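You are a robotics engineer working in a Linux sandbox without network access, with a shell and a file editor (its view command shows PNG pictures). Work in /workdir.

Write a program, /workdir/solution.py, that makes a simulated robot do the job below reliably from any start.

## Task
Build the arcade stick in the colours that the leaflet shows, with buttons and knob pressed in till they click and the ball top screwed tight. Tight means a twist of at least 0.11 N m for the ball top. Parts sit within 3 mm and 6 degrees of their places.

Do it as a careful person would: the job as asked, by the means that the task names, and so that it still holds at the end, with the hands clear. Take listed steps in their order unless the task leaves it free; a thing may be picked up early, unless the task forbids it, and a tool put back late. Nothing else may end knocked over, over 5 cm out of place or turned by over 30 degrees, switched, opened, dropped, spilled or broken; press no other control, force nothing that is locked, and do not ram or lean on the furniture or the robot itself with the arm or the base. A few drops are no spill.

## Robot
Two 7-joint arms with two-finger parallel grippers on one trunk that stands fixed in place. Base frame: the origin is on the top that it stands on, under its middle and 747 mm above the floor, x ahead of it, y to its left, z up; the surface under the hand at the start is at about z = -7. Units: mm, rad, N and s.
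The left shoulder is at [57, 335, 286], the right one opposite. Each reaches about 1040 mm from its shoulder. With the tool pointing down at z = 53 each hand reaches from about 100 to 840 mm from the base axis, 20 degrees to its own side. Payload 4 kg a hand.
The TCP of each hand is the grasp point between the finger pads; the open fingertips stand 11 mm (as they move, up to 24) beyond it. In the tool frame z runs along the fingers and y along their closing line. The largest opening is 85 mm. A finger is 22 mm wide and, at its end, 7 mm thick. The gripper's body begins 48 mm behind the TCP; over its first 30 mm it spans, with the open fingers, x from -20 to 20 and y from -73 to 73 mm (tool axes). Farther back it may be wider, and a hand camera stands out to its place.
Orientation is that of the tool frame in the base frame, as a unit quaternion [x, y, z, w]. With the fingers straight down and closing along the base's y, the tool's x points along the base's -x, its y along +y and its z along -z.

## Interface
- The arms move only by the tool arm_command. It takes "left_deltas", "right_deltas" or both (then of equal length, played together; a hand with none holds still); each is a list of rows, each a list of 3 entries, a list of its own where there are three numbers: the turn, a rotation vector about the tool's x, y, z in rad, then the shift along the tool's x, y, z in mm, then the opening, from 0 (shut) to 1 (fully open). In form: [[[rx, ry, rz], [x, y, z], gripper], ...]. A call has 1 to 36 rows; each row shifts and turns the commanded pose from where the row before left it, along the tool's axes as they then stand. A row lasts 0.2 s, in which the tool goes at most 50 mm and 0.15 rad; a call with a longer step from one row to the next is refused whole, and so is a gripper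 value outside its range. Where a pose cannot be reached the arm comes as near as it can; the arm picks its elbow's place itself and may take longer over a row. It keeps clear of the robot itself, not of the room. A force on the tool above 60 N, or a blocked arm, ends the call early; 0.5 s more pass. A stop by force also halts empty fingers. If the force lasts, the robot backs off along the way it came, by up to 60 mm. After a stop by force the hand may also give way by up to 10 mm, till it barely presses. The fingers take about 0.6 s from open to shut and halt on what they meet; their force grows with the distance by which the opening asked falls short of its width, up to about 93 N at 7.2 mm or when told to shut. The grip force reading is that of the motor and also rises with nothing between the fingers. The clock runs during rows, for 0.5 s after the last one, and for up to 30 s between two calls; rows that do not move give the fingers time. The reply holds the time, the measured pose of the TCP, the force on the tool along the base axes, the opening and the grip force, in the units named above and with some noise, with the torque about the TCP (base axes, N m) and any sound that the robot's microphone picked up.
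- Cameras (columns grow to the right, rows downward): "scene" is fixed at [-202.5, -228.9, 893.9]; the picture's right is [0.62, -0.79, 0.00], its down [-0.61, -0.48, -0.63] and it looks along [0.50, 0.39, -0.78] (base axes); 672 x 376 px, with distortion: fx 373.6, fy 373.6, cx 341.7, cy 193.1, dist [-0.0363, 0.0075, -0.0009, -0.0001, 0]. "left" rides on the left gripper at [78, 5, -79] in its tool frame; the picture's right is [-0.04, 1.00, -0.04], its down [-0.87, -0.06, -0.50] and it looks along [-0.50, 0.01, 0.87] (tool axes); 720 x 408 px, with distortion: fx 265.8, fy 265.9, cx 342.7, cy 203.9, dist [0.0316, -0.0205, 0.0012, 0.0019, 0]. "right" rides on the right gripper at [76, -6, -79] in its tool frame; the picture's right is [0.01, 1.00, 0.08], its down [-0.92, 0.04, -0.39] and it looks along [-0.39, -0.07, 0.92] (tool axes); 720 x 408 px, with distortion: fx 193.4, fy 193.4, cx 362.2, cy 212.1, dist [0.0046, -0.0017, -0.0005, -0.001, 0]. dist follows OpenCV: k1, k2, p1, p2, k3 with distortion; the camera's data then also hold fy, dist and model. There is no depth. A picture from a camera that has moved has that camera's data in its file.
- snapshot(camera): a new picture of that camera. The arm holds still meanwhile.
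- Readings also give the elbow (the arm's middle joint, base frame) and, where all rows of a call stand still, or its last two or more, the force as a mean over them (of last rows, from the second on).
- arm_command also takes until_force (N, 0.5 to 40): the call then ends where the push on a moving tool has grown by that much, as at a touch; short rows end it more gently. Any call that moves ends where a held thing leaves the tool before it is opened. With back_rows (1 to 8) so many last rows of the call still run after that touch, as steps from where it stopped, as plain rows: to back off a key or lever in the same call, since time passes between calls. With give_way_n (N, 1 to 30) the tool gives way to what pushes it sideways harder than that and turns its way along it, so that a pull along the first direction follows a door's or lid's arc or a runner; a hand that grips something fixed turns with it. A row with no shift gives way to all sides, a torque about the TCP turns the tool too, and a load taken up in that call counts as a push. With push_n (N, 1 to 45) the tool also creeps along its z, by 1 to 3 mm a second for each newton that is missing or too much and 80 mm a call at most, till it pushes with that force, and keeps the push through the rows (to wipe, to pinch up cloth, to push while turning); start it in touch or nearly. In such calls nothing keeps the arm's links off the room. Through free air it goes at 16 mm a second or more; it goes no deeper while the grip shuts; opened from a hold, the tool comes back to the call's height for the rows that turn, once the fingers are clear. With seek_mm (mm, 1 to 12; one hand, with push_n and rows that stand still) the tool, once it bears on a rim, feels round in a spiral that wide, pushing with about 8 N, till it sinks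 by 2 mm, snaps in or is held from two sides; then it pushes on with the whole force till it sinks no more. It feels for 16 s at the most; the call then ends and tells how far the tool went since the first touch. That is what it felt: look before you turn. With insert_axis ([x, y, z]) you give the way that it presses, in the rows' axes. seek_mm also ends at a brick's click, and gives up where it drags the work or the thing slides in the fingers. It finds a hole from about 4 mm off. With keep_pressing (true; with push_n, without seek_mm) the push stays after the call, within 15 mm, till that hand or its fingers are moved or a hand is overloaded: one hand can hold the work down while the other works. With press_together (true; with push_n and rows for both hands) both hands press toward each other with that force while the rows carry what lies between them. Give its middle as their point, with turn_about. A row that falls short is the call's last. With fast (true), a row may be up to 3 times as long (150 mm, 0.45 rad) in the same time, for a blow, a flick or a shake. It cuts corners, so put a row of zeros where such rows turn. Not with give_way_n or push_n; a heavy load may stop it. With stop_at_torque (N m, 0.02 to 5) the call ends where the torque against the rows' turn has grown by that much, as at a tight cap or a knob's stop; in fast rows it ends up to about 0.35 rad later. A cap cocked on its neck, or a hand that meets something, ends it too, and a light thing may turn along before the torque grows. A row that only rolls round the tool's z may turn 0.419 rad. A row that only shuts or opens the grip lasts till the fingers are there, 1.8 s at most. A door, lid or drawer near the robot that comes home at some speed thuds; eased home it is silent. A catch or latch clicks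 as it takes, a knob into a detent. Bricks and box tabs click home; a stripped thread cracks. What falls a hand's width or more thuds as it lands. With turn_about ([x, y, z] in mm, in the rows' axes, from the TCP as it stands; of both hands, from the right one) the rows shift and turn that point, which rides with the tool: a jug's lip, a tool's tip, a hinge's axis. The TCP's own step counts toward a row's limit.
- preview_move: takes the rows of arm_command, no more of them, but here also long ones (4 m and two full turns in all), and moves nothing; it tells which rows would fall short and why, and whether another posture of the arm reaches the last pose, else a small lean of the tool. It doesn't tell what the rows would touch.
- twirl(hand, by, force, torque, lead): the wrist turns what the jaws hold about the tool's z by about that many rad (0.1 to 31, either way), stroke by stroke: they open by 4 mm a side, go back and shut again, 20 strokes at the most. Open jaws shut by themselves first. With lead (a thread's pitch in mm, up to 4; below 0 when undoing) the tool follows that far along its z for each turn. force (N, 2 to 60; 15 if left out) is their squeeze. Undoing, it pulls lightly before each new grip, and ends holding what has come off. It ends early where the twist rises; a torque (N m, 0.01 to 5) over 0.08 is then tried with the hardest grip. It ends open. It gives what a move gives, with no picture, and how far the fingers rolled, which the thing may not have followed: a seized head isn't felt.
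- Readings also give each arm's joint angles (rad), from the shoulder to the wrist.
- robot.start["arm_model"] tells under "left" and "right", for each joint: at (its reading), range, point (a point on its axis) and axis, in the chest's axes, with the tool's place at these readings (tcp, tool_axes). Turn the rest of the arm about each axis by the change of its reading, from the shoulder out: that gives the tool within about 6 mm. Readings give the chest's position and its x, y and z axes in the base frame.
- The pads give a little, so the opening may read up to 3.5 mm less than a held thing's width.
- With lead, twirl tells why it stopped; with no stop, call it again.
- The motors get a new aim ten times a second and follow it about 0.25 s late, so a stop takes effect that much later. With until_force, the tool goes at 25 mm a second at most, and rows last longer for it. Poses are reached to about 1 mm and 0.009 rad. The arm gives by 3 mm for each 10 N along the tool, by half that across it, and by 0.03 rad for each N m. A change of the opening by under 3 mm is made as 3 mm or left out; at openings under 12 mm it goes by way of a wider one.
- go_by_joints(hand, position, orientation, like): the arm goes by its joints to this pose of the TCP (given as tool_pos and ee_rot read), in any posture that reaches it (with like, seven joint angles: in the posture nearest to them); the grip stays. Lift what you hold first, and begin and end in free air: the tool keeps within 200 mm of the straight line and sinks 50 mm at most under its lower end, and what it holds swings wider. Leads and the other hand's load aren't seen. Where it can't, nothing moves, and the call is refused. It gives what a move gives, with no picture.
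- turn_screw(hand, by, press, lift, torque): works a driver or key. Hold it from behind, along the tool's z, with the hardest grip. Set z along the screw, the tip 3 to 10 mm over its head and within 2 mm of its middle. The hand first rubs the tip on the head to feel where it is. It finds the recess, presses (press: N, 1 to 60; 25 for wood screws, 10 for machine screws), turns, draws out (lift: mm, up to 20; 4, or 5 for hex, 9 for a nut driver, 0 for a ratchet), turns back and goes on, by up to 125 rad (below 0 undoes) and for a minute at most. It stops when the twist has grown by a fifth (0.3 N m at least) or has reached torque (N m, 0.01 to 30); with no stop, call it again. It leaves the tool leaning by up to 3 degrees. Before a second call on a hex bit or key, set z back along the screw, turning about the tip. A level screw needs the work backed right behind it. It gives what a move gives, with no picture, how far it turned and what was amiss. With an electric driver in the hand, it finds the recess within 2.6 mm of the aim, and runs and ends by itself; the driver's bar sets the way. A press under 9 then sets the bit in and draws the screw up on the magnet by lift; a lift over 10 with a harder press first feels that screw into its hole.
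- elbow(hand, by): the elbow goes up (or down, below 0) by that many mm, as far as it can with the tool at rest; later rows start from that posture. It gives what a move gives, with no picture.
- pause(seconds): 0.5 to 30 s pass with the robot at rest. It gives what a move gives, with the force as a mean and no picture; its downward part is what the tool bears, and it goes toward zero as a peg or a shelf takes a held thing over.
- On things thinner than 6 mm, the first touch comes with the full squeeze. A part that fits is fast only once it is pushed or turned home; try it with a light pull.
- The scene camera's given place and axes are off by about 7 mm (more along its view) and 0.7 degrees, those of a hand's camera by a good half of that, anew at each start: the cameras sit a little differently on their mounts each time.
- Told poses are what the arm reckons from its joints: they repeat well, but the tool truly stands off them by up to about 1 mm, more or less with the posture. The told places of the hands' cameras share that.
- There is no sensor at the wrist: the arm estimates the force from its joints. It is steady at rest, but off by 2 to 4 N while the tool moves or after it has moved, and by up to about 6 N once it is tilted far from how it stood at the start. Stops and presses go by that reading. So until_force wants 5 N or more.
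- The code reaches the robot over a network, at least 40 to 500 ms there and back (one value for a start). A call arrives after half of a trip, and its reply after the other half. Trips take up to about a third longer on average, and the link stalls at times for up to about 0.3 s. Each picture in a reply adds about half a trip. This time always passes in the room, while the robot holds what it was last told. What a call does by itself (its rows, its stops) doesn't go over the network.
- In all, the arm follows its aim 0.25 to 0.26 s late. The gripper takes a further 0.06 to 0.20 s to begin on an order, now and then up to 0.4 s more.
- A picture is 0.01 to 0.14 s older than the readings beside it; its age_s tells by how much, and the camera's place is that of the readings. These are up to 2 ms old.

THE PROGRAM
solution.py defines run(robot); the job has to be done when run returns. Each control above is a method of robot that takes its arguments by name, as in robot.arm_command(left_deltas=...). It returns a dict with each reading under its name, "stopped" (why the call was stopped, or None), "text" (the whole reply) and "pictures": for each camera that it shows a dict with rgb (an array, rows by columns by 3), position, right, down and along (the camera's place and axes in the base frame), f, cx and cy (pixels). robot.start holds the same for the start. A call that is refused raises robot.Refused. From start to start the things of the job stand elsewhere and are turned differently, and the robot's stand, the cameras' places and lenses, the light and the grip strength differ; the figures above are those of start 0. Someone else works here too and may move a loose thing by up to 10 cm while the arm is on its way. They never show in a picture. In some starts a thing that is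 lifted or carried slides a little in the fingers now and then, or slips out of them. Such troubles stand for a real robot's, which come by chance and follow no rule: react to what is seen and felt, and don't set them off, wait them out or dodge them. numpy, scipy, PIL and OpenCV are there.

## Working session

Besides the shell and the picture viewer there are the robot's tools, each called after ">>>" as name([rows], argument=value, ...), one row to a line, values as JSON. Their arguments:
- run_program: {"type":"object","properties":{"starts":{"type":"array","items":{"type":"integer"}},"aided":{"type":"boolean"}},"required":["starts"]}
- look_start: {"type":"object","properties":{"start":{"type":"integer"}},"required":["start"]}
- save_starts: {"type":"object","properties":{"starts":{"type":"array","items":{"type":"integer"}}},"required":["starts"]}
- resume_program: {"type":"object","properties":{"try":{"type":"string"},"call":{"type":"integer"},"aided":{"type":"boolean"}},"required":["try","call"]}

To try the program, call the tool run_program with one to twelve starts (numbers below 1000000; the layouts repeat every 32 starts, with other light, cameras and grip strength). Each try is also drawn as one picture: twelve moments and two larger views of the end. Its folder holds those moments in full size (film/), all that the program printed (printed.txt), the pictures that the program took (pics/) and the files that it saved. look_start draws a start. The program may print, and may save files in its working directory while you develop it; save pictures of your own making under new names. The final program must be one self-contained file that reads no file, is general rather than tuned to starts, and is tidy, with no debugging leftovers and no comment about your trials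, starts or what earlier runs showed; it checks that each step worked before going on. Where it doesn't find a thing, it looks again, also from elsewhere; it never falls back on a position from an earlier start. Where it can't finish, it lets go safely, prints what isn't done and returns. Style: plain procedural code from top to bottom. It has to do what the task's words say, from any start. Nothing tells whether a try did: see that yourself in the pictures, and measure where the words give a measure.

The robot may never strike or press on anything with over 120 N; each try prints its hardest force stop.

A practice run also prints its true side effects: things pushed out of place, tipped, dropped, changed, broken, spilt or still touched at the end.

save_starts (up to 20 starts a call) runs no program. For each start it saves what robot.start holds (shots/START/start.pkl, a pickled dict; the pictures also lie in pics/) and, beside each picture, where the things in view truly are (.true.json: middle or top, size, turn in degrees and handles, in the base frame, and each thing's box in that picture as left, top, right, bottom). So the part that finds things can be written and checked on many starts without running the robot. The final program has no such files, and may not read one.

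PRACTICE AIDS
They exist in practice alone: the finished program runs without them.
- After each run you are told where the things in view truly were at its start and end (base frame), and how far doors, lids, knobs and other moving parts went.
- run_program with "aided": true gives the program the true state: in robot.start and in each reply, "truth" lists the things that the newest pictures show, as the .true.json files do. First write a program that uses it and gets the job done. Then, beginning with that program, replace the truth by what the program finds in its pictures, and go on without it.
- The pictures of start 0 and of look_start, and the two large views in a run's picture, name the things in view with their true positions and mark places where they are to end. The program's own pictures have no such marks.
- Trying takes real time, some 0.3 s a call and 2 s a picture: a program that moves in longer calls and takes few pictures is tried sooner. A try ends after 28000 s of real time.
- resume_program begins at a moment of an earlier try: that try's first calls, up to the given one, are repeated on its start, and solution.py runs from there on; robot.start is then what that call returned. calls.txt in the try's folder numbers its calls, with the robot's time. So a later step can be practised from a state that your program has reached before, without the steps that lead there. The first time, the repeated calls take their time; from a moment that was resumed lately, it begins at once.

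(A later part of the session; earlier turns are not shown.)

```bash
cd /workdir && cat src/10_kit.py src/20_geometry.py
```

```text
"""Builds the arcade stick as its leaflet shows it.

Lengths are in mm, angles in rad, and places in the base frame unless a name says otherwise.
The kit's measures are nominal: its true scale is measured on the case.
"""
import cv2
import numpy as np
from scipy.optimize import least_squares, linear_sum_assignment, minimize
from scipy.spatial.transform import Rotation

HANDS = ("left", "right")
X, Y, Z = 0, 1, 2
UP = np.array([0.0, 0.0, 1.0])

# The robot.
SHOULDERS = {"left": np.array([60, 330, 285.9]), "right": np.array([60, -330, 285.9])}
JOINT_SIGNS = {"left": np.array([-1, 1, 1, 1, 1, 1, 1]), "right": np.array([1, 1, -1, 1, -1, 1, -1])}
JOINT_LOW = np.array([-3.05, -2.19, -3.05, 0.2, -3.05, -2.04, -2.7])
JOINT_HIGH = np.array([3.05, 2.19, 3.05, 2.53, 3.05, 2.04, 2.7])
UPPER_ARM, FOREARM, WRIST_TO_TCP = 420.8, 314.4, 309.5
FULL_OPENING, FINGER_HALF_WIDTH = 85.0, 11.0
SIGHT_LINE = np.array([-0.24, 0.0, 0.97])
SWIVELS = (0.0, -0.5, 0.5, -1.0, 1.0)
PITCHES = np.radians(np.arange(-24, 57, 8))
HEADINGS = np.radians(np.arange(0, 360, 15))

# The case in its own frame: from the middle of the panel, x to the player's right, y away from the player.
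CASE_HALF = np.array([145.5, 98.0])
CASE_HEIGHT = 50.0
PANEL_THICKNESS = 2.4
HOLES = np.array([[-62.5 + 35 * i, 67] for i in range(6)]
                 + [[-4.5 + 37 * i, y - drop] for drop in (0, 39) for i, y in enumerate((1, 15, 15, 9))])
HOLE_SHAPES = ["small"] * 6 + ["large"] * 8
HOLE_RADII = np.array([12.0] * 6 + [14.9] * 8)
POST = np.array([-114.7, 67.0])
SHAFT = np.array([-92.5, -19.0])
BARE_SPOT = np.array([-45.0, -62.0])
FAR_END = np.array([[120.0, -75.0], [131.0, 35.0], [75.0, -72.0]])
POST_HEIGHT, SHAFT_HEIGHT, COLLAR_RADIUS = 13.0, 41.0, 11.0

# Every loose part is round. Its profile lists (radius, height) from the foot up.
PROFILES = {
    "large": [(14.3, 0), (14.5, 20), (16.5, 20), (16.5, 21.5), (15.5, 23), (12.5, 23), (12.5, 26.5), (6, 28)],
    "small": [(11.3, 0), (11.5, 18), (13.5, 18), (13.5, 19.3), (12.5, 20.5), (9.5, 20.5), (9.5, 23.5), (5, 25)],
    "knob": [(11, 0), (11, 17), (10, 18)],
    "sleeve": [(6.7, 0), (6.7, 29)],
    "washer": [(19, 0), (19, 2)],
    "ball": [(17.5 * np.sin(a), 16 - 17.5 * np.cos(a)) for a in np.linspace(0.417, 3.1, 16)],
}
HUES = {"red": 3, "orange": 24, "yellow": 49, "green": 131, "blue": 217, "pink": 335}
COLOURS = {"large": ["red", "yellow", "green", "blue"], "small": ["orange", "black"], "knob": ["grey"],
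           "sleeve": ["black"], "washer": ["black"], "ball": ["pink"]}
# Where each is gripped above its foot, and by how much less than its width the fingers are told to open.
GRIP_HEIGHT = {"large": 20.7, "small": 18.6, "knob": 11.0, "sleeve": 20.0, "washer": 1.5, "ball": 15.0}
SQUEEZE = {"large": 7.0, "small": 7.0, "knob": 5.0, "sleeve": 3.0, "washer": 2.5, "ball": 6.0}
# The height of its foot over the panel: where it meets its seat, where it is surely led, and where it is let go.
ENTRY = {"large": (0, -4, -12), "small": (0, -4, -10.5), "knob": (13, 10, 4), "sleeve": (41, 26, 2),
         "washer": (41, 24, 5), "ball": (41, 38.3, 34)}
# The height of its foot over the panel when it is home.
HOME = {"large": -20.0, "small": -18.0, "knob": 2.0, "sleeve": 0.0, "washer": 0.0, "ball": 31.0}
PICK_RISE, HOVER = 100.0, 52.0
RACK_HEIGHT, WASHER_PERCH = 8.0, 20.0

# The leaflet, from its lower edge under the drawing "from above": to the reader's right and up the board.
LEAFLET_LEAN = np.radians(29.5)
LEAFLET_SPAN = (-332.0, 118.0)
DRAWING_MIDDLE = np.array([0.0, 51.5])
DRAWING_SCALE = 0.365


class Setback(Exception):
    """A step did not go as meant."""


# ---------------------------------------------------------------- geometry and pictures

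def about(axis, angles):
    """Rotation matrices about a coordinate axis, for one angle or an array of them."""
    first, second = (axis + 1) % 3, (axis + 2) % 3
    matrices = np.zeros(np.shape(angles) + (3, 3))
    matrices[..., axis, axis] = 1
    matrices[..., first, first] = matrices[..., second, second] = np.cos(angles)
    matrices[..., second, first], matrices[..., first, second] = np.sin(angles), -np.sin(angles)
    return matrices


def wrap(angle):
    return (angle + np.pi) % (2 * np.pi) - np.pi


def length(vectors):
    return np.linalg.norm(vectors, axis=-1)


def unit(vectors):
    return vectors / (length(vectors)[..., None] + 1e-12)


def circle(count):
    angles = np.linspace(0, 2 * np.pi, count, endpoint=False)
    return np.c_[np.cos(angles), np.sin(angles)]


def grid(*ranges):
    """All combinations of the given coordinates; the last axis runs over the coordinates."""
    return np.stack(np.meshgrid(*ranges, indexing="ij"), axis=-1)


def tool_axes(heading, pitch=0.0):
    """The tool pointing down with its camera toward heading, the fingers then tipped that way by pitch."""
    return about(Z, heading) @ np.diag([1.0, -1.0, -1.0]) @ about(Y, pitch)


def tool_pose(readings, hand):
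    return np.array(readings[hand + "_tool_pos"]), Rotation.from_quat(readings[hand + "_ee_rot"]).as_matrix()


def tip_reach(opening):
    """How far the fingertips stand beyond the TCP."""
    return min(24.0, np.sqrt(57.2 ** 2 - (opening / 2 - 4.9) ** 2) - 32)


def grip_point(pitch):
    """The point between the pads that holds a part; it keeps close to their lowest corner."""
    return np.stack(np.broadcast_arrays(-5 * np.sin(2 * pitch), 0.0, tip_reach(0) - 5), axis=-1)


def touch_point(pitch):
    """The point of the shut fingertips that meets a level face first."""
    return np.stack(np.broadcast_arrays(-FINGER_HALF_WIDTH * np.sign(pitch), 0.0, tip_reach(0)), axis=-1)


def gripper_boxes(opening):
    """The fingers, their links and the gripper's body as (x range, y range, z range) in the tool frame."""
    half, tip = opening / 2, tip_reach(opening)
    boxes = []
    for side in (-1, 1):
        boxes += [((-11, 11), (side * half, side * (half + 7.5)), (tip - 8, tip)),
                  ((-11, 11), (side * half, side * (half + 13)), (tip - 38, tip - 8)),
                  ((-19, 19), (side * (half - 4), side * (half + 32)), (-50, tip - 38))]
    return boxes + [((-20, 20), (-73, 73), (-90, -45)), ((-38, 38), (-42, 42), (-145, -58))]


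def make_view(picture, readings, hand):
    """A picture with what is needed to measure in it; hand is None for the fixed camera."""
    rgb = picture["rgb"].astype(np.float32)
    smooth = cv2.GaussianBlur(rgb, (0, 0), 0.7)
    dx, dy = (cv2.Scharr(smooth, -1, *order) / 32 for order in ((1, 0), (0, 1)))
    view = {"hand": hand, "rgb": smooth, "pale": rgb.min(axis=2),
            "slopes": np.dstack([(dx * dx).sum(2), (dx * dy).sum(2), (dy * dy).sum(2)]),
            "focal": np.array([picture["f"], picture.get("fy", picture["f"])]),
            "middle": np.array([picture["cx"], picture["cy"]]), "dist": picture.get("dist", np.zeros(5)),
            "eye": np.array(picture["position"], float),
            "axes": np.array([picture["right"], picture["down"], picture["along"]], float),
            "clear": np.pad(np.ones((rgb.shape[0] - 4, rgb.shape[1] - 4), np.uint8), 2)}
    view["told"] = (view["eye"], view["axes"])
    if hand:
        view["tool"] = tool_pose(readings, hand)
        for box in gripper_boxes(readings[hand + "_width"]):
            points = grid(*(np.linspace(*span, 5) for span in box))
            view["clear"] = blank_out(view, view["clear"], view["tool"][0] + points @ view["tool"][1].T)
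    return view


def trimmed(view, trim):
    """The view with its camera shifted (mm) and turned (mrad) on its mount, in tool axes."""
    eye, axes = view["told"]
    tool = view["tool"][1]
    turn = Rotation.from_rotvec(tool @ trim[3:] / 1000).as_matrix()
    return dict(view, eye=eye + tool @ trim[:3], axes=axes @ turn.T)


def project(view, points):
    """The pixels of points; what lies outside the field of view lands far outside the picture."""
    local = (points - view["eye"]) @ view["axes"].T
    depth = np.maximum(local[..., 2], 1e-3)
    x, y = local[..., 0] / depth, local[..., 1] / depth
    shrink = np.minimum(1, 20 / (np.hypot(x, y) + 1e-9))
    x, y = x * shrink, y * shrink
    k1, k2, p1, p2, k3 = view["dist"]
    r2 = np.minimum(x * x + y * y, 2.6)
    bulge = 1 + r2 * (k1 + r2 * (k2 + r2 * k3))
    bent = np.stack([x * bulge + 2 * p1 * x * y + p2 * (r2 + 2 * x * x),
                     y * bulge + 2 * p2 * x * y + p1 * (r2 + 2 * y * y)], axis=-1)
    return bent * view["focal"] + view["middle"]


def sample(image, pixels):
    """The image's values at an array of pixels, zero outside it."""
    spots = pixels.reshape(-1, pixels.shape[-2], 2).astype(np.float32)
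    return cv2.remap(image, spots, None, cv2.INTER_LINEAR).reshape(pixels.shape[:-1] + image.shape[2:])


def in_sight(view, pixels):
    """Which pixels are neither hidden by the hand nor in the far corners of the lens."""
    return (sample(view["clear"], pixels) > 0) & (length((pixels - view["middle"]) / view["focal"]) < 1.45)


def blank_out(view, mask, points):
    """The mask without what a convex body through these points hides."""
    points = points.reshape(-1, 3)
    points = points[(points - view["eye"]) @ view["axes"][2] > 5]
    mask = mask.copy()
    if len(points) > 2:
        cv2.fillConvexPoly(mask, cv2.convexHull(project(view, points).round().astype(np.int32)), 0)
    return mask


def level_grid(view, height, step):
    """Points of a level plane around what the view looks at."""
    middle = view["eye"] + view["axes"][2] * 250
    offsets = np.arange(-520, 520, step)
    return grid(middle[0] + offsets, middle[1] + offsets, [height])[:, :, 0]


def peaks(response, size, floor, count):
    """The indices of the highest local maxima."""
    spots = np.argwhere((response == cv2.dilate(response, np.ones((size, size), np.uint8))) & (response > floor))
    return tuple(spots[np.argsort(-response[tuple(spots.T)])[:count]].T)


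def outward_normals(pixels):
    """The normals of closed outlines, whose points run along the last axis but one."""
    along = np.roll(pixels, 1, axis=-2) - np.roll(pixels, -1, axis=-2)
    normals = unit(along[..., ::-1] * [1, -1])
    away = pixels - pixels.mean(axis=-2, keepdims=True)
    return normals * np.sign((normals * away).sum(axis=(-1, -2), keepdims=True))


def nearest_edges(image, pixels, normals, reach):
    """The offset and strength of the best edge along each normal; in a grey image it has to brighten outward."""
    steps = np.arange(-reach - 1.5, reach + 1.51, 0.25)
    values = sample(image, pixels[:, None] + steps[:, None] * normals[:, None])
    rise = values[:, 4:] - values[:, :-4]
    rise = length(rise) if rise.ndim == 3 else rise
    steps = steps[2:-2]
    best = (rise * np.exp(-0.5 * (steps / (reach + 1)) ** 2)).argmax(axis=1)
    strength = rise[np.arange(len(best)), best]
    weight = np.maximum(rise - 0.7 * strength[:, None], 1e-9) * (abs(steps - steps[best, None]) < 1.3)
    return (weight * steps).sum(axis=1) / weight.sum(axis=1), strength
```

```bash
cd /workdir && cat src/30_case.py src/50_parts.py
```

```text
# ---------------------------------------------------------------- seeing the case

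def on_case(case, spots, heights=0.0):
    """Nominal places on the case in the base frame; case is (x, y, z of the panel, yaw, scale)."""
    spots = np.asarray(spots, float)
    local = np.concatenate([spots, np.broadcast_to(heights, spots.shape[:-1])[..., None]], axis=-1)
    return case[:3] + case[4] * local @ about(Z, case[3]).T


def spot_case(view, height):
    """A rough pose of the case from the pattern of its holes or buttons, or None."""
    plane = level_grid(view, height, 2.0)
    pixels = project(view, plane)
    pale = np.log(sample(view["pale"], pixels) + 15)
    around = cv2.morphologyEx(pale, cv2.MORPH_CLOSE, cv2.getStructuringElement(cv2.MORPH_ELLIPSE, (23, 23)))
    dark = np.clip(around - pale, 0, 0.6) * in_sight(view, pixels)
    blobs = cv2.GaussianBlur(dark, (0, 0), 3.5) - cv2.GaussianBlur(dark, (0, 0), 6)
    found = plane[peaks(blobs, 11, 0.06, 70)] @ [1, 1j, 0]
    model = np.vstack([HOLES, SHAFT]) @ [1, 1j]
    best_score, best = 7.5, None
    for a, b in ((0, 3), (2, 5), (6, 9), (10, 13), (1, 10), (4, 13)):
        factors = (found[None] - found[:, None]) / (model[b] - model[a])
        for i, j in np.argwhere((abs(factors) > 0.85) & (abs(factors) < 1.15)):
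            origin = found[i] - factors[i, j] * model[a]
            misses = abs((origin + factors[i, j] * model)[:, None] - found).min(axis=1)
            score = np.exp(-(misses / 5) ** 2).sum()
            if score > best_score:
                best_score = score
                best = np.array([origin.real, origin.imag, height, np.angle(factors[i, j]), abs(factors[i, j])])
    return best


def panel_rings(case, eye, built):
    """The round edges on the panel as seen from eye, in the case's frame: spots and heights by ring and point."""
    rings = []
    for index, (hole, radius) in enumerate(zip(HOLES, HOLE_RADII)):
        rings.append((*hole, radius + 1.5, 0.5, 2.0) if index in built else (*hole, radius, 0, -PANEL_THICKNESS))
    rings.append((*SHAFT, 19, 0, 2) if "washer" in built else (*SHAFT, COLLAR_RADIUS, 0, 0))
    rings = np.array(rings)
    spots = rings[:, None, :2] + rings[:, None, 2:3] * circle(24)
    eye_spot = ((eye - case[:3]) @ about(Z, case[3]))[:2] / case[4]
    far = ((spots - eye_spot) * circle(24)).sum(axis=-1) > 0
    return spots, np.where(far, rings[:, 4:5], rings[:, 3:4])


def panel_edges(view, case, built, reach):
    """Matches between the panel's round edges and the picture: spots, heights, pixels and normals."""
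    spots, heights = panel_rings(case, view["eye"], built)
    pixels = project(view, on_case(case, spots, heights))
    normals = outward_normals(pixels).reshape(-1, 2)
    pixels = pixels.reshape(-1, 2)
    pixels_per_mm = view["focal"][0] / length(case[:3] - view["eye"])
    offsets, strength = nearest_edges(view["pale"], pixels, normals, max(1.5, reach * pixels_per_mm))
    pixels = pixels + offsets[:, None] * normals
    good = (strength > 8) & in_sight(view, pixels + 3 * normals) & in_sight(view, pixels - 3 * normals)
    return spots.reshape(-1, 2)[good], heights.ravel()[good], pixels[good], normals[good]


def panel_misfit(view, case, edges):
    spots, heights, pixels, normals = edges
    return ((project(view, on_case(case, spots, heights)) - pixels) * normals).sum(axis=1)


def track_case(view, case, built, free=(0, 1, 3)):
    """The case's pose refined in one view, or None if the picture does not bear it out."""
    change = np.eye(5)[list(free)] * [1, 1, 1, 0.01, 0.01]
    for reach in (6, 3, 1.5):
        edges = panel_edges(view, case, built, reach)
        if len(edges[0]) < 30:
            return None
        fit = least_squares(lambda x: np.r_[panel_misfit(view, case + x @ change, edges), 0.05 * x],
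                            np.zeros(len(free)), loss="cauchy", f_scale=0.3 * reach)
        case = case + fit.x @ change
    expected = in_sight(view, project(view, on_case(case, *panel_rings(case, view["eye"], built)))).sum()
    return case if (abs(fit.fun) < 1.2).sum() > 0.5 * expected else None


def calibrate(views, case, trim, panel_height=None):
    """Fits the empty case's pose and scale and one camera's trim to all of that camera's views of the case."""
    sightings = []
    for view in views:
        view = trimmed(view, trim)
        seen = track_case(view, case, (), free=(0, 1, 2, 3))
        if seen is not None:
            sightings.append((view, panel_edges(view, seen, (), 1.5)))

    def misfit(x):
        pose, mount, swell = x[:5], x[5:11], x[11]
        errors = np.concatenate([[]] + [panel_misfit(trimmed(view, mount), pose, edges) + swell for view, edges in sightings])
        felt = 0.0 if panel_height is None else 30 * (pose[Z] - panel_height)
        return np.r_[errors / (1 + (errors / 0.5) ** 2) ** 0.4, 0.5 * mount[:3], 0.25 * mount[3:], felt]

    x = least_squares(misfit, np.r_[case, trim, 0], x_scale="jac").x
    return x[:5], x[5:11]


# ---------------------------------------------------------------- seeing the loose parts

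def new_part(colour, shape, scale, foot, axis=UP):
    profile = np.array(PROFILES[shape]) * scale
    radius, height = profile.max(axis=0)
    return {"colour": colour, "shape": shape, "profile": profile, "radius": radius, "height": height,
            "scale": scale, "foot": foot, "axis": axis}


def middle_of(part):
    return part["foot"] + part["axis"] * part["height"] / 2


def square_to(direction):
    """Two unit vectors at right angles to the direction and to each other."""
    first = unit(np.cross(direction, np.eye(3)[abs(direction).argmin()]))
    return np.array([first, np.cross(direction, first)])


def part_rings(part, count):
    """Points on the part's surface, by ring of its profile."""
    radii, heights = part["profile"].T[..., None, None]
    return part["foot"] + heights * part["axis"] + radii * (circle(count) @ square_to(part["axis"]))


def silhouette(part, eye):
    """The part's outline as seen from eye, as points on the plane through its middle that faces the eye."""
    rays, toward = part_rings(part, 32) - eye, middle_of(part) - eye
    across = square_to(unit(toward))
    flat = rays @ across.T * (toward @ toward / (rays @ toward))[..., None]
    mask = np.zeros((320, 320), np.uint8)
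    for pair in zip(flat, flat[1:]):
        cv2.fillConvexPoly(mask, cv2.convexHull((np.vstack(pair) * 6 + 160).round().astype(np.int32)), 1)
    contour = cv2.findContours(mask, cv2.RETR_EXTERNAL, cv2.CHAIN_APPROX_NONE)[0][0][:, 0]
    return middle_of(part) + (contour[np.arange(48) * len(contour) // 48] - 160) / 6 @ across


def edge_support(view, pixels):
    """For outlines in a picture: how well the edges under them run along them (-1 to 1), and how strong they are."""
    x, y = np.moveaxis(outward_normals(pixels), -1, 0)
    xx, xy, yy = np.moveaxis(sample(view["slopes"], pixels), -1, 0)
    seen = in_sight(view, pixels)
    agreement = seen * ((xx - yy) * (x * x - y * y) + 4 * xy * x * y) / (xx + yy + 25)
    counted = np.maximum(seen.sum(axis=-1), 0.6 * seen.shape[-1])
    return agreement.sum(axis=-1) / counted, (np.maximum(agreement, 0) * (xx + yy) ** 0.25).sum(axis=-1) / counted


def fit_part(view, part, reach, directions=np.eye(3)[:2]):
    """The part shifted along two directions, by up to reach, to where the picture shows it best, with its match."""
    for span in (reach, reach / 5):
        shifts = grid(*[np.linspace(-span, span, 15)] * 2).reshape(-1, 2) @ directions
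        match, strength = edge_support(view, project(view, silhouette(part, view["eye"]) + shifts[:, None]))
        part = dict(part, foot=part["foot"] + shifts[strength.argmax()])
    colours = {colour: colour_match(view, part, colour) for colour in COLOURS[part["shape"]]}
    colour = part["colour"] or max(colours, key=colours.get)
    return dict(part, colour=colour, match=match[strength.argmax()] * colours[colour])


def likeness(colour, rgb):
    """How much each of an array of RGB values looks like the named colour, from 0 to 1."""
    hue, saturation, value = cv2.cvtColor(np.float32(rgb).reshape(1, -1, 3), cv2.COLOR_RGB2HSV)[0].T
    if colour == "black":
        return np.interp(value, (100, 170), (1, 0)) * np.interp(saturation * value, (35, 75), (1, 0))
    if colour == "grey":
        return np.interp(value, (60, 110), (0, 1)) * np.interp(saturation, (0.2, 0.4), (1, 0))
    off_hue = abs((hue - HUES[colour] + 180) % 360 - 180)
    return np.interp(off_hue, (5, 15, 32), (1, 0.85, 0)) * np.interp(saturation, (0.2, 0.4), (0, 1))


def colour_match(view, part, colour):
    """How well what lies inside the part's outline bears out the colour; glossy sides may mirror other colours."""
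    middle = middle_of(part)
    points = middle + (silhouette(part, view["eye"]) - middle) * np.array([0.3, 0.55, 0.7, 0.8])[:, None, None]
    return np.sort(likeness(colour, sample(view["rgb"], project(view, points))))[-80:].mean()


def blobs(view, height):
    """Places on a level plane where something small stands out from all that is around it."""
    plane = level_grid(view, height, 2.5)
    pixels = project(view, plane)
    tones = np.log(sample(view["rgb"], pixels) + 25)
    tones = cv2.GaussianBlur(tones - 0.6 * tones.mean(axis=-1, keepdims=True), (0, 0), 2.2)
    contrasts = [length(tones - np.roll(tones, step, axis=(0, 1))) for step in (circle(12) * 11).round().astype(int)]
    response = cv2.GaussianBlur(np.sort(contrasts, axis=0)[:4].mean(axis=0), (0, 0), 2.5)
    response *= in_sight(view, pixels) & (unit(view["eye"] - plane)[..., Z] > 0.6)
    return plane[peaks(response, 11, 0.035, 120)]


def overlap(first, second):
    return length((middle_of(first) - middle_of(second))[:2]) < first["radius"] + second["radius"]


def distinct(parts):
    """Of parts that overlap, only the one that matches best."""
    kept = []
    for part in sorted(parts, key=lambda part: -part["match"]):
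        if not any(overlap(part, better) for better in kept):
            kept.append(part)
    return kept
```

```bash
cd /workdir && cat src/60_arms.py src/70_moves.py
```

```text
# ---------------------------------------------------------------- where the arms can go

def arm_frames(hand, joints):
    """The elbow, the wrist, the TCP and the tool's axes for an array of joint angles."""
    q = np.moveaxis(joints * JOINT_SIGNS[hand], -1, 0)
    upper = about(Z, q[0]) @ about(Y, q[1])
    fore = upper @ about(Z, q[2]) @ about(Y, q[3])
    axes = fore @ about(Z, q[4]) @ about(Y, q[5]) @ about(Z, q[6] + np.pi)
    elbow = SHOULDERS[hand] + UPPER_ARM * upper[..., Z]
    wrist = elbow + FOREARM * fore[..., Z]
    return elbow, wrist, wrist + WRIST_TO_TCP * axes[..., Z], axes


def solve_joints(hand, tcp, axes, swivel):
    """Joint angles for an array of tool poses, with the third joint at swivel; out of range where out of reach."""
    x, y, z = np.moveaxis(tcp - WRIST_TO_TCP * axes[..., Z] - SHOULDERS[hand], -1, 0)
    bend = np.arccos(np.clip((x * x + y * y + z * z - UPPER_ARM ** 2 - FOREARM ** 2) / (2 * UPPER_ARM * FOREARM), -1, 1))
    out, aside = FOREARM * np.sin(bend) * np.cos(swivel), FOREARM * np.sin(bend) * np.sin(swivel)
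    spare = np.sqrt(np.maximum(x * x + y * y - aside ** 2, 0))
    swing = wrap(np.arctan2(y, x) - np.arctan2(aside, spare))
    lean = np.arctan2(spare, z) - np.arctan2(out, UPPER_ARM + FOREARM * np.cos(bend))
    rest = (about(Z, swing) @ about(Y, lean) @ about(Z, swivel) @ about(Y, bend)).swapaxes(-1, -2) @ axes
    twist, nod = np.arctan2(rest[..., Y, Z], rest[..., X, Z]), np.arccos(np.clip(rest[..., Z, Z], -1, 1))
    flipped = abs(twist) > 2
    twist, nod = np.where(flipped, wrap(twist + np.pi), twist), np.where(flipped, -nod, nod)
    rest = (about(Z, twist) @ about(Y, nod)).swapaxes(-1, -2) @ rest
    roll = np.arctan2(-rest[..., Y, X], -rest[..., X, X])
    return np.stack([swing, lean, swivel + 0 * x, bend * (spare > 0), twist, nod, roll], axis=-1) * JOINT_SIGNS[hand]


def strain(joints):
    """A cost that grows as joints near their ends, and is infinite at them."""
    room = np.minimum(joints - JOINT_LOW, JOINT_HIGH - joints)
    return np.where(room.min(axis=-1) > 0.06, 8 * (np.maximum(0.4 - room, 0) ** 2).sum(axis=-1), np.inf)


def arm_points(hand, joints, opening, held=None):
    """Points along the arm and all over the hand and the part it holds, and how thick the robot is around each."""
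    elbow, wrist, tcp, axes = arm_frames(hand, joints)
    limbs = np.concatenate([np.linspace((SHOULDERS[hand] + elbow) / 2, elbow, 3, endpoint=False, axis=-2),
                            np.linspace(elbow, wrist, 5, endpoint=False, axis=-2),
                            np.linspace(wrist, tcp - 150 * axes[..., Z], 4, axis=-2)], axis=-2)
    cameras = [((62, 105), (-22, 22), (-110, -68)), ((45, 75), (-45, 45), (-185, -142))]
    local = [grid(*(np.linspace(*span, int(np.ptp(span) / 30) + 2) for span in box)).reshape(-1, 3)
             for box in gripper_boxes(opening) + cameras]
    local = np.vstack(local + ([] if held is None else list(part_rings(held, 6))))
    points = np.concatenate([limbs, tcp[..., None, :] + local @ axes.swapaxes(-1, -2)], axis=-2)
    return points, np.r_[np.full(limbs.shape[-2], 48.0), np.zeros(len(local))]


def block(middle, half, radius=0.0, axes=np.eye(3), berth=12.0):
    """An obstacle: a box grown sideways by radius, from which the robot would rather stay berth away."""
    return {"middle": np.array(middle, float), "half": np.array(half, float), "radius": radius, "axes": axes,
            "berth": berth}


def column(foot, radius, height, berth=12.0):
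    return block(foot + UP * height / 2, UP * height / 2, radius, berth=berth)


def leeway(points, thickness, obstacles):
    """How much of each obstacle's berth a set of points leaves: 1 if all of it, below 0 if they touch."""
    shares = []
    for obstacle in obstacles:
        x, y, z = np.moveaxis(abs((points - obstacle["middle"]) @ obstacle["axes"]) - obstacle["half"], -1, 0)
        aside = np.where((x > 0) & (y > 0), np.hypot(x, y), np.maximum(x, y)) - obstacle["radius"]
        shares.append((np.maximum(aside, z) - thickness).min(axis=-1) / obstacle["berth"])
    return np.minimum(np.stack(shares, axis=-1), 1)


def trunk_blocks():
    """The arms' pedestals and the fixed camera's mast."""
    blocks = [column(np.zeros(3), 48, 80, 20), block([-18, 0, 98], [92, 25, 18], berth=20),
              block([-100, 0, 500], [0, 0, 420], 18, about(Y, -0.245), 40)]
    for shoulder in SHOULDERS.values():
        blocks += [column(shoulder * [1, 1, 0], 47, 330, 25), block(shoulder * [1, 1, 0], [55, 55, 6])]
    return blocks


def room_blocks(job):
    """The table, the leaflet, and all that may stand in line with the leaflet or behind it."""
    leaflet, table = job["leaflet"], block(UP * (job["table"] - 500), [3000, 3000, 500], berth=4)
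    if leaflet is None:
        return [table]
    leaning = about(Z, leaflet[3]) @ about(Y, LEAFLET_LEAN)
    middle = on_leaflet(leaflet, np.array([[np.mean(LEAFLET_SPAN), 165]]))[0]
    return [table,
            block(middle + leaning[:, X] * 60, [60, np.ptp(LEAFLET_SPAN) / 2 + 20, 190], axes=leaning, berth=30),
            block(middle + leaning[:, X] * 620, [500, 3000, 500], axes=leaning, berth=160),
            block(leaflet[:3] + about(Z, leaflet[3])[:, X] * 700, [500, 3000, 3000], axes=about(Z, leaflet[3]), berth=90)]


def case_blocks(case, built):
    """The case and all that stands on its panel."""
    scale = case[4]
    standing = [(HOLES[place], HOLE_RADII[place] + 1.5, 8) for place in range(len(HOLES)) if place in built]
    standing += [(POST, 11, 20) if "knob" in built else (POST, 6, POST_HEIGHT),
                 (SHAFT, 18, 70) if "ball" in built else (SHAFT, 9, SHAFT_HEIGHT)]
    body = block(on_case(case, [0, 0], -25), (np.r_[CASE_HALF + 3, 25]) * scale, axes=about(Z, case[3]), berth=6)
    return [body] + [column(on_case(case, spot), radius * scale, height * scale) for spot, radius, height in standing]


def fixed_blocks(job, but=None):
    """All that stands still, but for one loose part."""
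    blocks = trunk_blocks() + room_blocks(job)
    if job["case"] is not None:
        blocks += case_blocks(job["case"], job["built"])
    things = [part for part in distinct(job["parts"]) if but is None or not overlap(part, but)]
    return blocks + [block(middle_of(part), UP * part["height"] / 2, part["radius"]) for part in things]


def arm_blocks(hand, joints):
    """An arm as obstacles; the last is its hand."""
    points, thickness = arm_points(hand, joints, 0)
    tcp, axes = arm_frames(hand, joints)[2:]
    return ([block(point, UP * 60, 70, berth=50) for point in points[thickness > 0]]
            + [block(tcp + axes @ [30, 0, -80], [75, 75, 105], axes=axes, berth=50)])


def other(hand):
    return HANDS[hand == "left"]


def nearer_hand(spot):
    return HANDS[int(spot[Y] < 0)]


def bearing(hand, spot):
    """The heading in which a spot lies from the arm's shoulder."""
    return np.arctan2(spot[Y] - SHOULDERS[hand][Y], spot[X] - SHOULDERS[hand][X])


def joints_of(job, hand):
    return np.array(job["readings"][hand + "_joint angles"])


def ways_to(job, hand, spot, tool_point, opening, obstacles, rise=0.0, pitches=PITCHES, headings=HEADINGS):
    """The ways of bringing a point of the tool to spot, straight down from rise above it.

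    tool_point gives that point for a pitch. Each way has a cost and the joint angles at its top.
    """
    pitch, heading = grid(pitches, headings).reshape(-1, 2).T
    axes = tool_axes(heading, pitch)
    tcp = spot - (axes @ tool_point(pitch)[..., None])[..., 0]
    low, top = (np.array([solve_joints(hand, tcp + UP * lift, axes, swivel) for swivel in SWIVELS]) for lift in (0, rise))
    costs = strain(low) + strain(top) + 20 * (np.maximum(abs(top - low) - 0.4, 0) ** 2).sum(axis=-1)
    costs += low ** 2 @ [0, 0, 0.4, 0, 0.1, 0, 0.02] + 0.05 * abs(top - joints_of(job, hand)).max(axis=-1)
    usable = np.flatnonzero(np.isfinite(costs.min(axis=0)))
    costs, low, top = (values[costs.argmin(axis=0)[usable], usable] for values in (costs, low, top))
    idle_arm = column(SHOULDERS[other(hand)] - UP * 60, 80 + job["caution"], 500, 25)
    room = np.minimum(*(leeway(*arm_points(hand, joints, opening), obstacles + [idle_arm]) for joints in (low, top)))
    costs += 2 * ((1 - room) ** 2).sum(axis=-1) + 0.5 * (hand != job["working"])
    return [{"hand": hand, "cost": costs[i], "joints": top[i], "pitch": pitch[way], "heading": heading[way]}
            for i, way in enumerate(usable) if room[i].min() > 0]


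def cheapest(ways, surcharge=lambda way: 0):
    if not ways:
        raise Setback("no arm can get there")
    return min(ways, key=lambda way: way["cost"] + surcharge(way))


def slant(way):
    """The cost of not coming straight down; it is higher with the camera underneath."""
    return max(3 * way["pitch"], -7 * way["pitch"])


def route(job, hand, goal):
    """Postures through which the arm gets to the goal's joint angles as clear of everything as it can."""
    start = joints_of(job, hand)
    obstacles = fixed_blocks(job) + arm_blocks(other(hand), joints_of(job, other(hand)))

    def room(joints):
        return leeway(*arm_points(hand, joints, job["opening"][hand], job["held"][hand]), obstacles)

    def raised(joints, lift):
        tcp, axes = arm_frames(hand, joints)[2:]
        return solve_joints(hand, tcp + UP * lift, axes, (joints * JOINT_SIGNS[hand])[2])

    def drawn_in(joints, lean, bend):
        return np.r_[joints[0], np.array([lean, 0, bend, 0, min(np.pi - lean - bend, 1.9)]) * JOINT_SIGNS[hand][1:6], 0]

    middle = (start + goal) / 2
    detours = [[]] + [[raised(middle, lift)] for lift in (50, 120)]
    detours += [[raised(start, lift), raised(goal, lift)] for lift in (60, 150)]
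    for lean, bend in ((0.35, 1.5), (0.1, 1.7), (0.5, 0.9), (-0.45, 1.9)):
        detours += [[drawn_in(joints, lean, bend) for joints in stops] for stops in ([middle], [start], [goal], [start, goal])]
    wanted = 0.8 * room(np.array([start, goal])).min(axis=0)
    best_lack, best = np.inf, None
    for detour in detours:
        stops = [start] + detour + [goal]
        if all(np.isfinite(strain(joints)) for joints in detour):
            path = np.vstack([np.linspace(a, b, int(abs(b - a).max() / 0.05) + 2) for a, b in zip(stops, stops[1:])])
            left = room(path).min(axis=0)
            lack = (wanted - left).max() if (left > 2 * np.minimum(wanted, 0)).all() else np.inf
            if lack < best_lack:
                best_lack, best = lack, stops
            if lack <= 0:
                break
    if best is None:
        raise Setback(f"the {hand} arm has no clear way")
    return [joints for a, b in zip(best, best[1:]) for joints in np.linspace(a, b, int(abs(b - a)[0] / 1.3) + 2)[1:]]


# ---------------------------------------------------------------- moving and looking

def take_reply(job, hand, reply):
    """Notes the readings; after a stop, later rows start from where the tool got."""
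    job["readings"] = reply
    job["heard"] += str(reply.get("heard") or "")
    if reply["stopped"]:
        job["aim"][hand] = tool_pose(reply, hand)
    return reply["stopped"]


def move(job, hand, target, opening=None, step=40.0, **options):
    """Moves the TCP straight to target. Returns why the arm stopped early, or None."""
    position, axes = job["aim"][hand]
    job["aim"][hand] = (target, axes)
    if opening is not None:
        job["opening"][hand] = opening
    count = min(int(length(target - position) / step) + 1, 36)
    row = [[0, 0, 0], ((target - position) @ axes / count).tolist(), job["opening"][hand] / FULL_OPENING]
    return take_reply(job, hand, job["robot"].arm_command(**{hand + "_deltas": [row] * count}, **options))


def shift(job, hand, by, **options):
    return move(job, hand, job["aim"][hand][0] + by, **options)


def set_fingers(job, hand, opening):
    shift(job, hand, np.zeros(3), opening=opening)


def travel(job, hand, goal):
    """Takes the arm through free air to the goal's joint angles."""
    for joints in route(job, hand, goal):
        tcp, axes = arm_frames(hand, joints)[2:]
        try:
            reply = job["robot"].go_by_joints(hand=hand, position=tcp.tolist(), like=joints.tolist(),
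                                              orientation=Rotation.from_matrix(axes).as_quat().tolist())
        except job["robot"].Refused as refusal:
            raise Setback(f"the {hand} arm found no way: {refusal}")
        job["aim"][hand] = (tcp, axes)
        if take_reply(job, hand, reply):
            raise Setback(f"the {hand} arm stopped on its way: {reply['stopped']}")


def park(job, hand):
    """Draws the arm in and up, turned away from the work."""
    outward = np.sign(SHOULDERS[hand][Y])
    swings = outward * np.radians([90, 110, 70, 130, 150, 50, 165])
    joints = np.array([[swing, 0.05, 0, 1.65, 0, np.pi - 1.7, 0] for swing in swings]) * JOINT_SIGNS[hand]
    room = leeway(*arm_points(hand, joints, FULL_OPENING), room_blocks(job)).min(axis=-1)
    travel(job, hand, joints[room.argmax()])


def go(job, way):
    """Takes an arm to the top of a way, with the other arm parked. Returns its hand."""
    hand = way["hand"]
    if job["working"] != hand:
        park(job, other(hand))
        job["working"] = hand
    travel(job, hand, way["joints"])
    return hand


def tcp_for(way, tool_point, spot):
    """Where the TCP has to be for a point of the tool to be at spot."""
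    return spot - tool_axes(way["heading"], way["pitch"]) @ tool_point(way["pitch"])


def look(job, hand):
    """A new view from the hand's camera."""
    picture = job["robot"].snapshot(camera=hand)["pictures"][hand]
    return trimmed(make_view(picture, job["readings"], hand), job["trims"][hand])


def look_at(job, hand, target, distance, heading, pitch=0.15):
    """A view of the target from about this distance and side, in a list that is empty if the arm cannot get there."""
    focus = job["eyes"][hand] + distance * SIGHT_LINE
    ways = ways_to(job, hand, target, lambda _: focus, FULL_OPENING, fixed_blocks(job))
    if not ways:
        return []
    go(job, cheapest(ways, lambda way: 3 * (way["pitch"] - pitch) ** 2 + 0.3 * wrap(way["heading"] - heading) ** 2))
    return [look(job, hand)]
```

```bash
cd /workdir && cat src/80_survey.py src/82_finding.py
```

```text
# ---------------------------------------------------------------- taking stock

def glance(job, hand, nod):
    """A view outward with the arm drawn in, which is safe before anything of the room is known."""
    travel(job, hand, np.array([bearing(hand, job["aim"][hand][0]), -0.3, 0, 1.95, 0, nod, 0]) * JOINT_SIGNS[hand])
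    return look(job, hand)


def find_leaflet(job):
    fits = [spot_leaflet(view, job["table"]) for view in job["views"]]
    for hand, nod in [(hand, nod) for nod in (1.0, 0.75) for hand in HANDS]:
        if max(match for _, match in fits) > 0.82:
            break
        job["views"].append(glance(job, hand, nod))
        fits.append(spot_leaflet(job["views"][-1], job["table"]))
    leaflet, match = max(fits, key=lambda fit: fit[1])
    if match < 0.65:
        raise Setback("the leaflet was not found")
    job["leaflet"] = leaflet


def survey(job, distance=380.0, turn=0.0):
    """Views of the whole table in front of the leaflet, each taken by the nearer arm."""
    leaflet, targets, views = job["leaflet"], [], []
    for spot in grid([-90, -340], [560, 300, 40, -220, -440], [0]).reshape(-1, 3):
        target = np.maximum(leaflet[:3] + about(Z, leaflet[3]) @ spot, [130, -np.inf, -np.inf])
        if all(length(target - earlier) > 150 for earlier in targets):
            targets.append(target)
    for hand in sorted(HANDS, key=lambda hand: hand != job["working"]):
        own = [target for target in targets if nearer_hand(target) == hand]
        for target in sorted(own, key=lambda target: bearing(hand, target), reverse=(hand == "left") == bool(views)):
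            views += look_at(job, hand, target, distance, leaflet[3] + turn)
    return views


def find_case(job, views):
    """The pose of the case on which most of the views agree."""
    poses = [(view, spot_case(view, job["table"] + CASE_HEIGHT)) for view in views]
    poses = [track_case(view, pose, job["built"], free=(0, 1, 3, 4)) for view, pose in poses if pose is not None]
    poses = np.array([pose for pose in poses if pose is not None])
    if not len(poses):
        raise Setback("the case was not found")
    apart = length(poses[:, None, :2] - poses[:, :2]) + 100 * abs(wrap(poses[:, None, 3] - poses[:, 3]))
    return poses[np.minimum(apart, 30).sum(axis=1).argmin()]


def feel_panel(job, hand):
    """The panel's height by a light touch on a bare spot, or None."""
    for _ in range(3):
        spot = on_case(job["case"], BARE_SPOT)
        ways = ways_to(job, hand, spot + UP * 6, touch_point, 0, fixed_blocks(job), rise=60)
        if not ways:
            break
        way = cheapest(ways, slant)
        if follow_case(job, look(job, go(job, way))) and length(on_case(job["case"], BARE_SPOT) - spot) < 8:
            shift(job, hand, -UP * 54, opening=0, until_force=8)
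            touched = shift(job, hand, -UP * 24, step=1.2, until_force=6)
            above = (tool_pose(job["readings"], hand)[0] - tcp_for(way, touch_point, spot))[Z]
            shift(job, hand, UP * 70)
            set_fingers(job, hand, FULL_OPENING)
            if touched and abs(above) < 8:
                return spot[Z] + above
        check_case(job, hand)
    return None


def calibrate_camera(job, hand):
    """Measures the case, and on it how the hand's camera truly sits."""
    views = [view for view in job["views"] if view["hand"] == hand]
    for turn, distance, pitch in ((-2.0, 200, 0.0), (-0.7, 270, 0.5), (0.7, 190, 0.3), (2.0, 230, 0.0)):
        views += look_at(job, hand, job["case"][:3], distance, bearing(hand, job["case"]) + turn, pitch)
    case, trim = job["case"], job["trims"][hand] = calibrate(views, find_case(job, views[-3:]), job["trims"][hand])
    case, job["trims"][hand] = calibrate(views, case, trim, feel_panel(job, hand))
    job["case"] = np.r_[job["case"][:2], case[Z], job["case"][3], case[4]]
    job["table"] = job["case"][Z] - CASE_HEIGHT * job["case"][4]


def read_steps(job):
    """The leaflet's steps, with the colours of its drawing."""
    drawing = on_leaflet(job["leaflet"], DRAWING_MIDDLE[None])[0]
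    readings = []
    for hand, turn in [(hand, turn) for turn in (0, 0.5) for hand in (job["working"], other(job["working"]))]:
        for view in look_at(job, hand, drawing + UP * 25, 240, job["leaflet"][3] + turn, 0.8):
            leaflet, match = refine_leaflet([view], refine_leaflet([view], job["leaflet"], 4)[0], 2)
            if match > 0.7:
                readings.append(read_colours(view, leaflet))
        if readings and readings[-1][1] > 0.4:
            break
    if not readings:
        raise Setback("the leaflet could not be read")
    colours = max(readings, key=lambda reading: reading[1])[0]
    buttons = list(zip(range(len(HOLES)), colours, HOLE_SHAPES, HOLES))
    knob, *stick = [(shape, COLOURS[shape][0], shape, POST if shape == "knob" else SHAFT)
                    for shape in ("knob", "sleeve", "washer", "ball")]
    return [dict(zip(("place", "colour", "shape", "spot"), step)) for step in buttons[:6] + [knob] + buttons[6:] + stick]


def follow_case(job, view):
    """Updates the pose of the case, which may have been moved, from one view. Returns whether the view shows it."""
    case = track_case(view, job["case"], job["built"])
    if case is None:
        rough = spot_case(view, job["case"][Z])
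        if rough is not None:
            case = track_case(view, np.r_[rough[:4], job["case"][4]], job["built"])
    if case is not None:
        job["case"] = case
    return case is not None


def check_case(job, hand):
    """A view of the whole case, wherever it now stands."""
    for distance, turn in ((280, 0), (330, 1), (400, -1)):
        for view in look_at(job, hand, job["case"][:3], distance, bearing(hand, job["case"]) + turn):
            if follow_case(job, view):
                return view
    raise Setback("the case is out of sight")


def view_quality(job, view, spots):
    """How steeply the view looks down on each spot; 0 where it does not show it."""
    pixels = project(view, spots[:, None] + 20 * circle(8) @ np.eye(2, 3))
    rays = np.linspace(spots, view["eye"], 40, axis=1)
    screens = trunk_blocks() + room_blocks(job)[1:2] + case_blocks(job["case"], job["built"])[:1]
    shown = (in_sight(view, pixels).mean(axis=1) > 0.8) & (leeway(rays, 3, screens).min(axis=1) > 0)
    return shown * unit(view["eye"] - spots)[:, Z]


def confirm_part(part, views):
    """The part as several views together show it; their parallax tells whether it stands on the rack."""
    fits = [fit_part(view, part, 8) for view in views]
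    feet, matches = np.array([fit["foot"] for fit in fits]), np.array([fit["match"] for fit in fits])
    rays = np.array([view["eye"] for view in views]) - feet
    weights = np.maximum(matches, 0.01) ** 4
    options = []
    for rise, doubt in ((0, 0), (RACK_HEIGHT, 2)):
        foot = np.average(feet + rise * rays / rays[:, Z:], axis=0, weights=weights)
        options.append((np.average(length(feet + rise * rays / rays[:, Z:] - foot) ** 2, weights=weights) + doubt, foot))
    spread, foot = min(options, key=lambda option: option[0])
    return dict(part, foot=foot, match=(np.sort(matches)[-3:].sum() + 0.15) / (min(len(fits), 3) + 0.3) - spread / 100)


def find_parts(job, views):
    """All that looks like a part of the kit in these views; one thing may pass for several shapes."""
    scale, table, found = job["case"][4], job["table"], []
    for view in views:
        spots = blobs(view, table + 17)
        qualities = np.array([view_quality(job, each, spots) for each in views]) if len(spots) else np.zeros((0, 0))
        for spot, quality in zip(spots, qualities.T):
            best_views = [views[index] for index in np.argsort(-quality)[:4] if quality[index] > 0.5]
            if any(view is each for each in best_views[:2]):
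                for shape in PROFILES:
                    foot = np.r_[spot[:2], table + WASHER_PERCH * scale * (shape == "washer")]
                    part = fit_part(view, new_part(None, shape, scale, foot), 14)
                    if part["match"] > 0.4:
                        part = confirm_part(part, best_views)
                        doubt = max(0.9 - quality.max(), 0) / 2 + max(length(spot - job["case"][:3]) - 500, 0) / 1000
                        found.append(dict(part, match=part["match"] - doubt))
    return [part for shape in PROFILES for part in distinct([part for part in found if part["shape"] == shape])
            if part["match"] > 0.3]


def take_stock(job, views):
    """Replaces what is known of the loose parts wherever the views show the table well."""
    def well_shown(part):
        return any(view_quality(job, view, middle_of(part)[None])[0] > 0.8 for view in views)

    kept = [part for part in job["parts"] if not well_shown(part)]
    job["parts"] = kept + [part for part in find_parts(job, views) if not any(overlap(part, old) for old in kept)]


def look_around(job, hand, spot):
    """Takes stock anew around a spot, from two sides."""
    views = []
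    for turn in (-0.9, 0.9):
        views += look_at(job, hand, np.r_[spot[:2], job["table"]], 340, bearing(hand, spot) + turn, 0.35)
    for view in views:
        follow_case(job, view)
    take_stock(job, views)


def forget(job, part):
    job["parts"] = [each for each in job["parts"] if not overlap(each, part)]


def parts_for(job, step):
    """The parts of the step's kind, once the things seen are shared out among all the steps still to do."""
    def kind(item):
        return item["colour"], item["shape"]

    steps = [each for each in job["steps"] if each["place"] not in job["built"]]
    guises = [{kind(part): part for part in job["parts"] if overlap(part, thing)} for thing in distinct(job["parts"])]
    matches = np.array([[guise[kind(each)]["match"] if kind(each) in guise else 0 for guise in guises] for each in steps])
    rows, columns = linear_sum_assignment(np.maximum(matches - 0.45, 0), maximize=True)
    return [guises[j][kind(step)] for i, j in zip(rows, columns) if kind(steps[i]) == kind(step) and matches[i, j] > 0.45]
```

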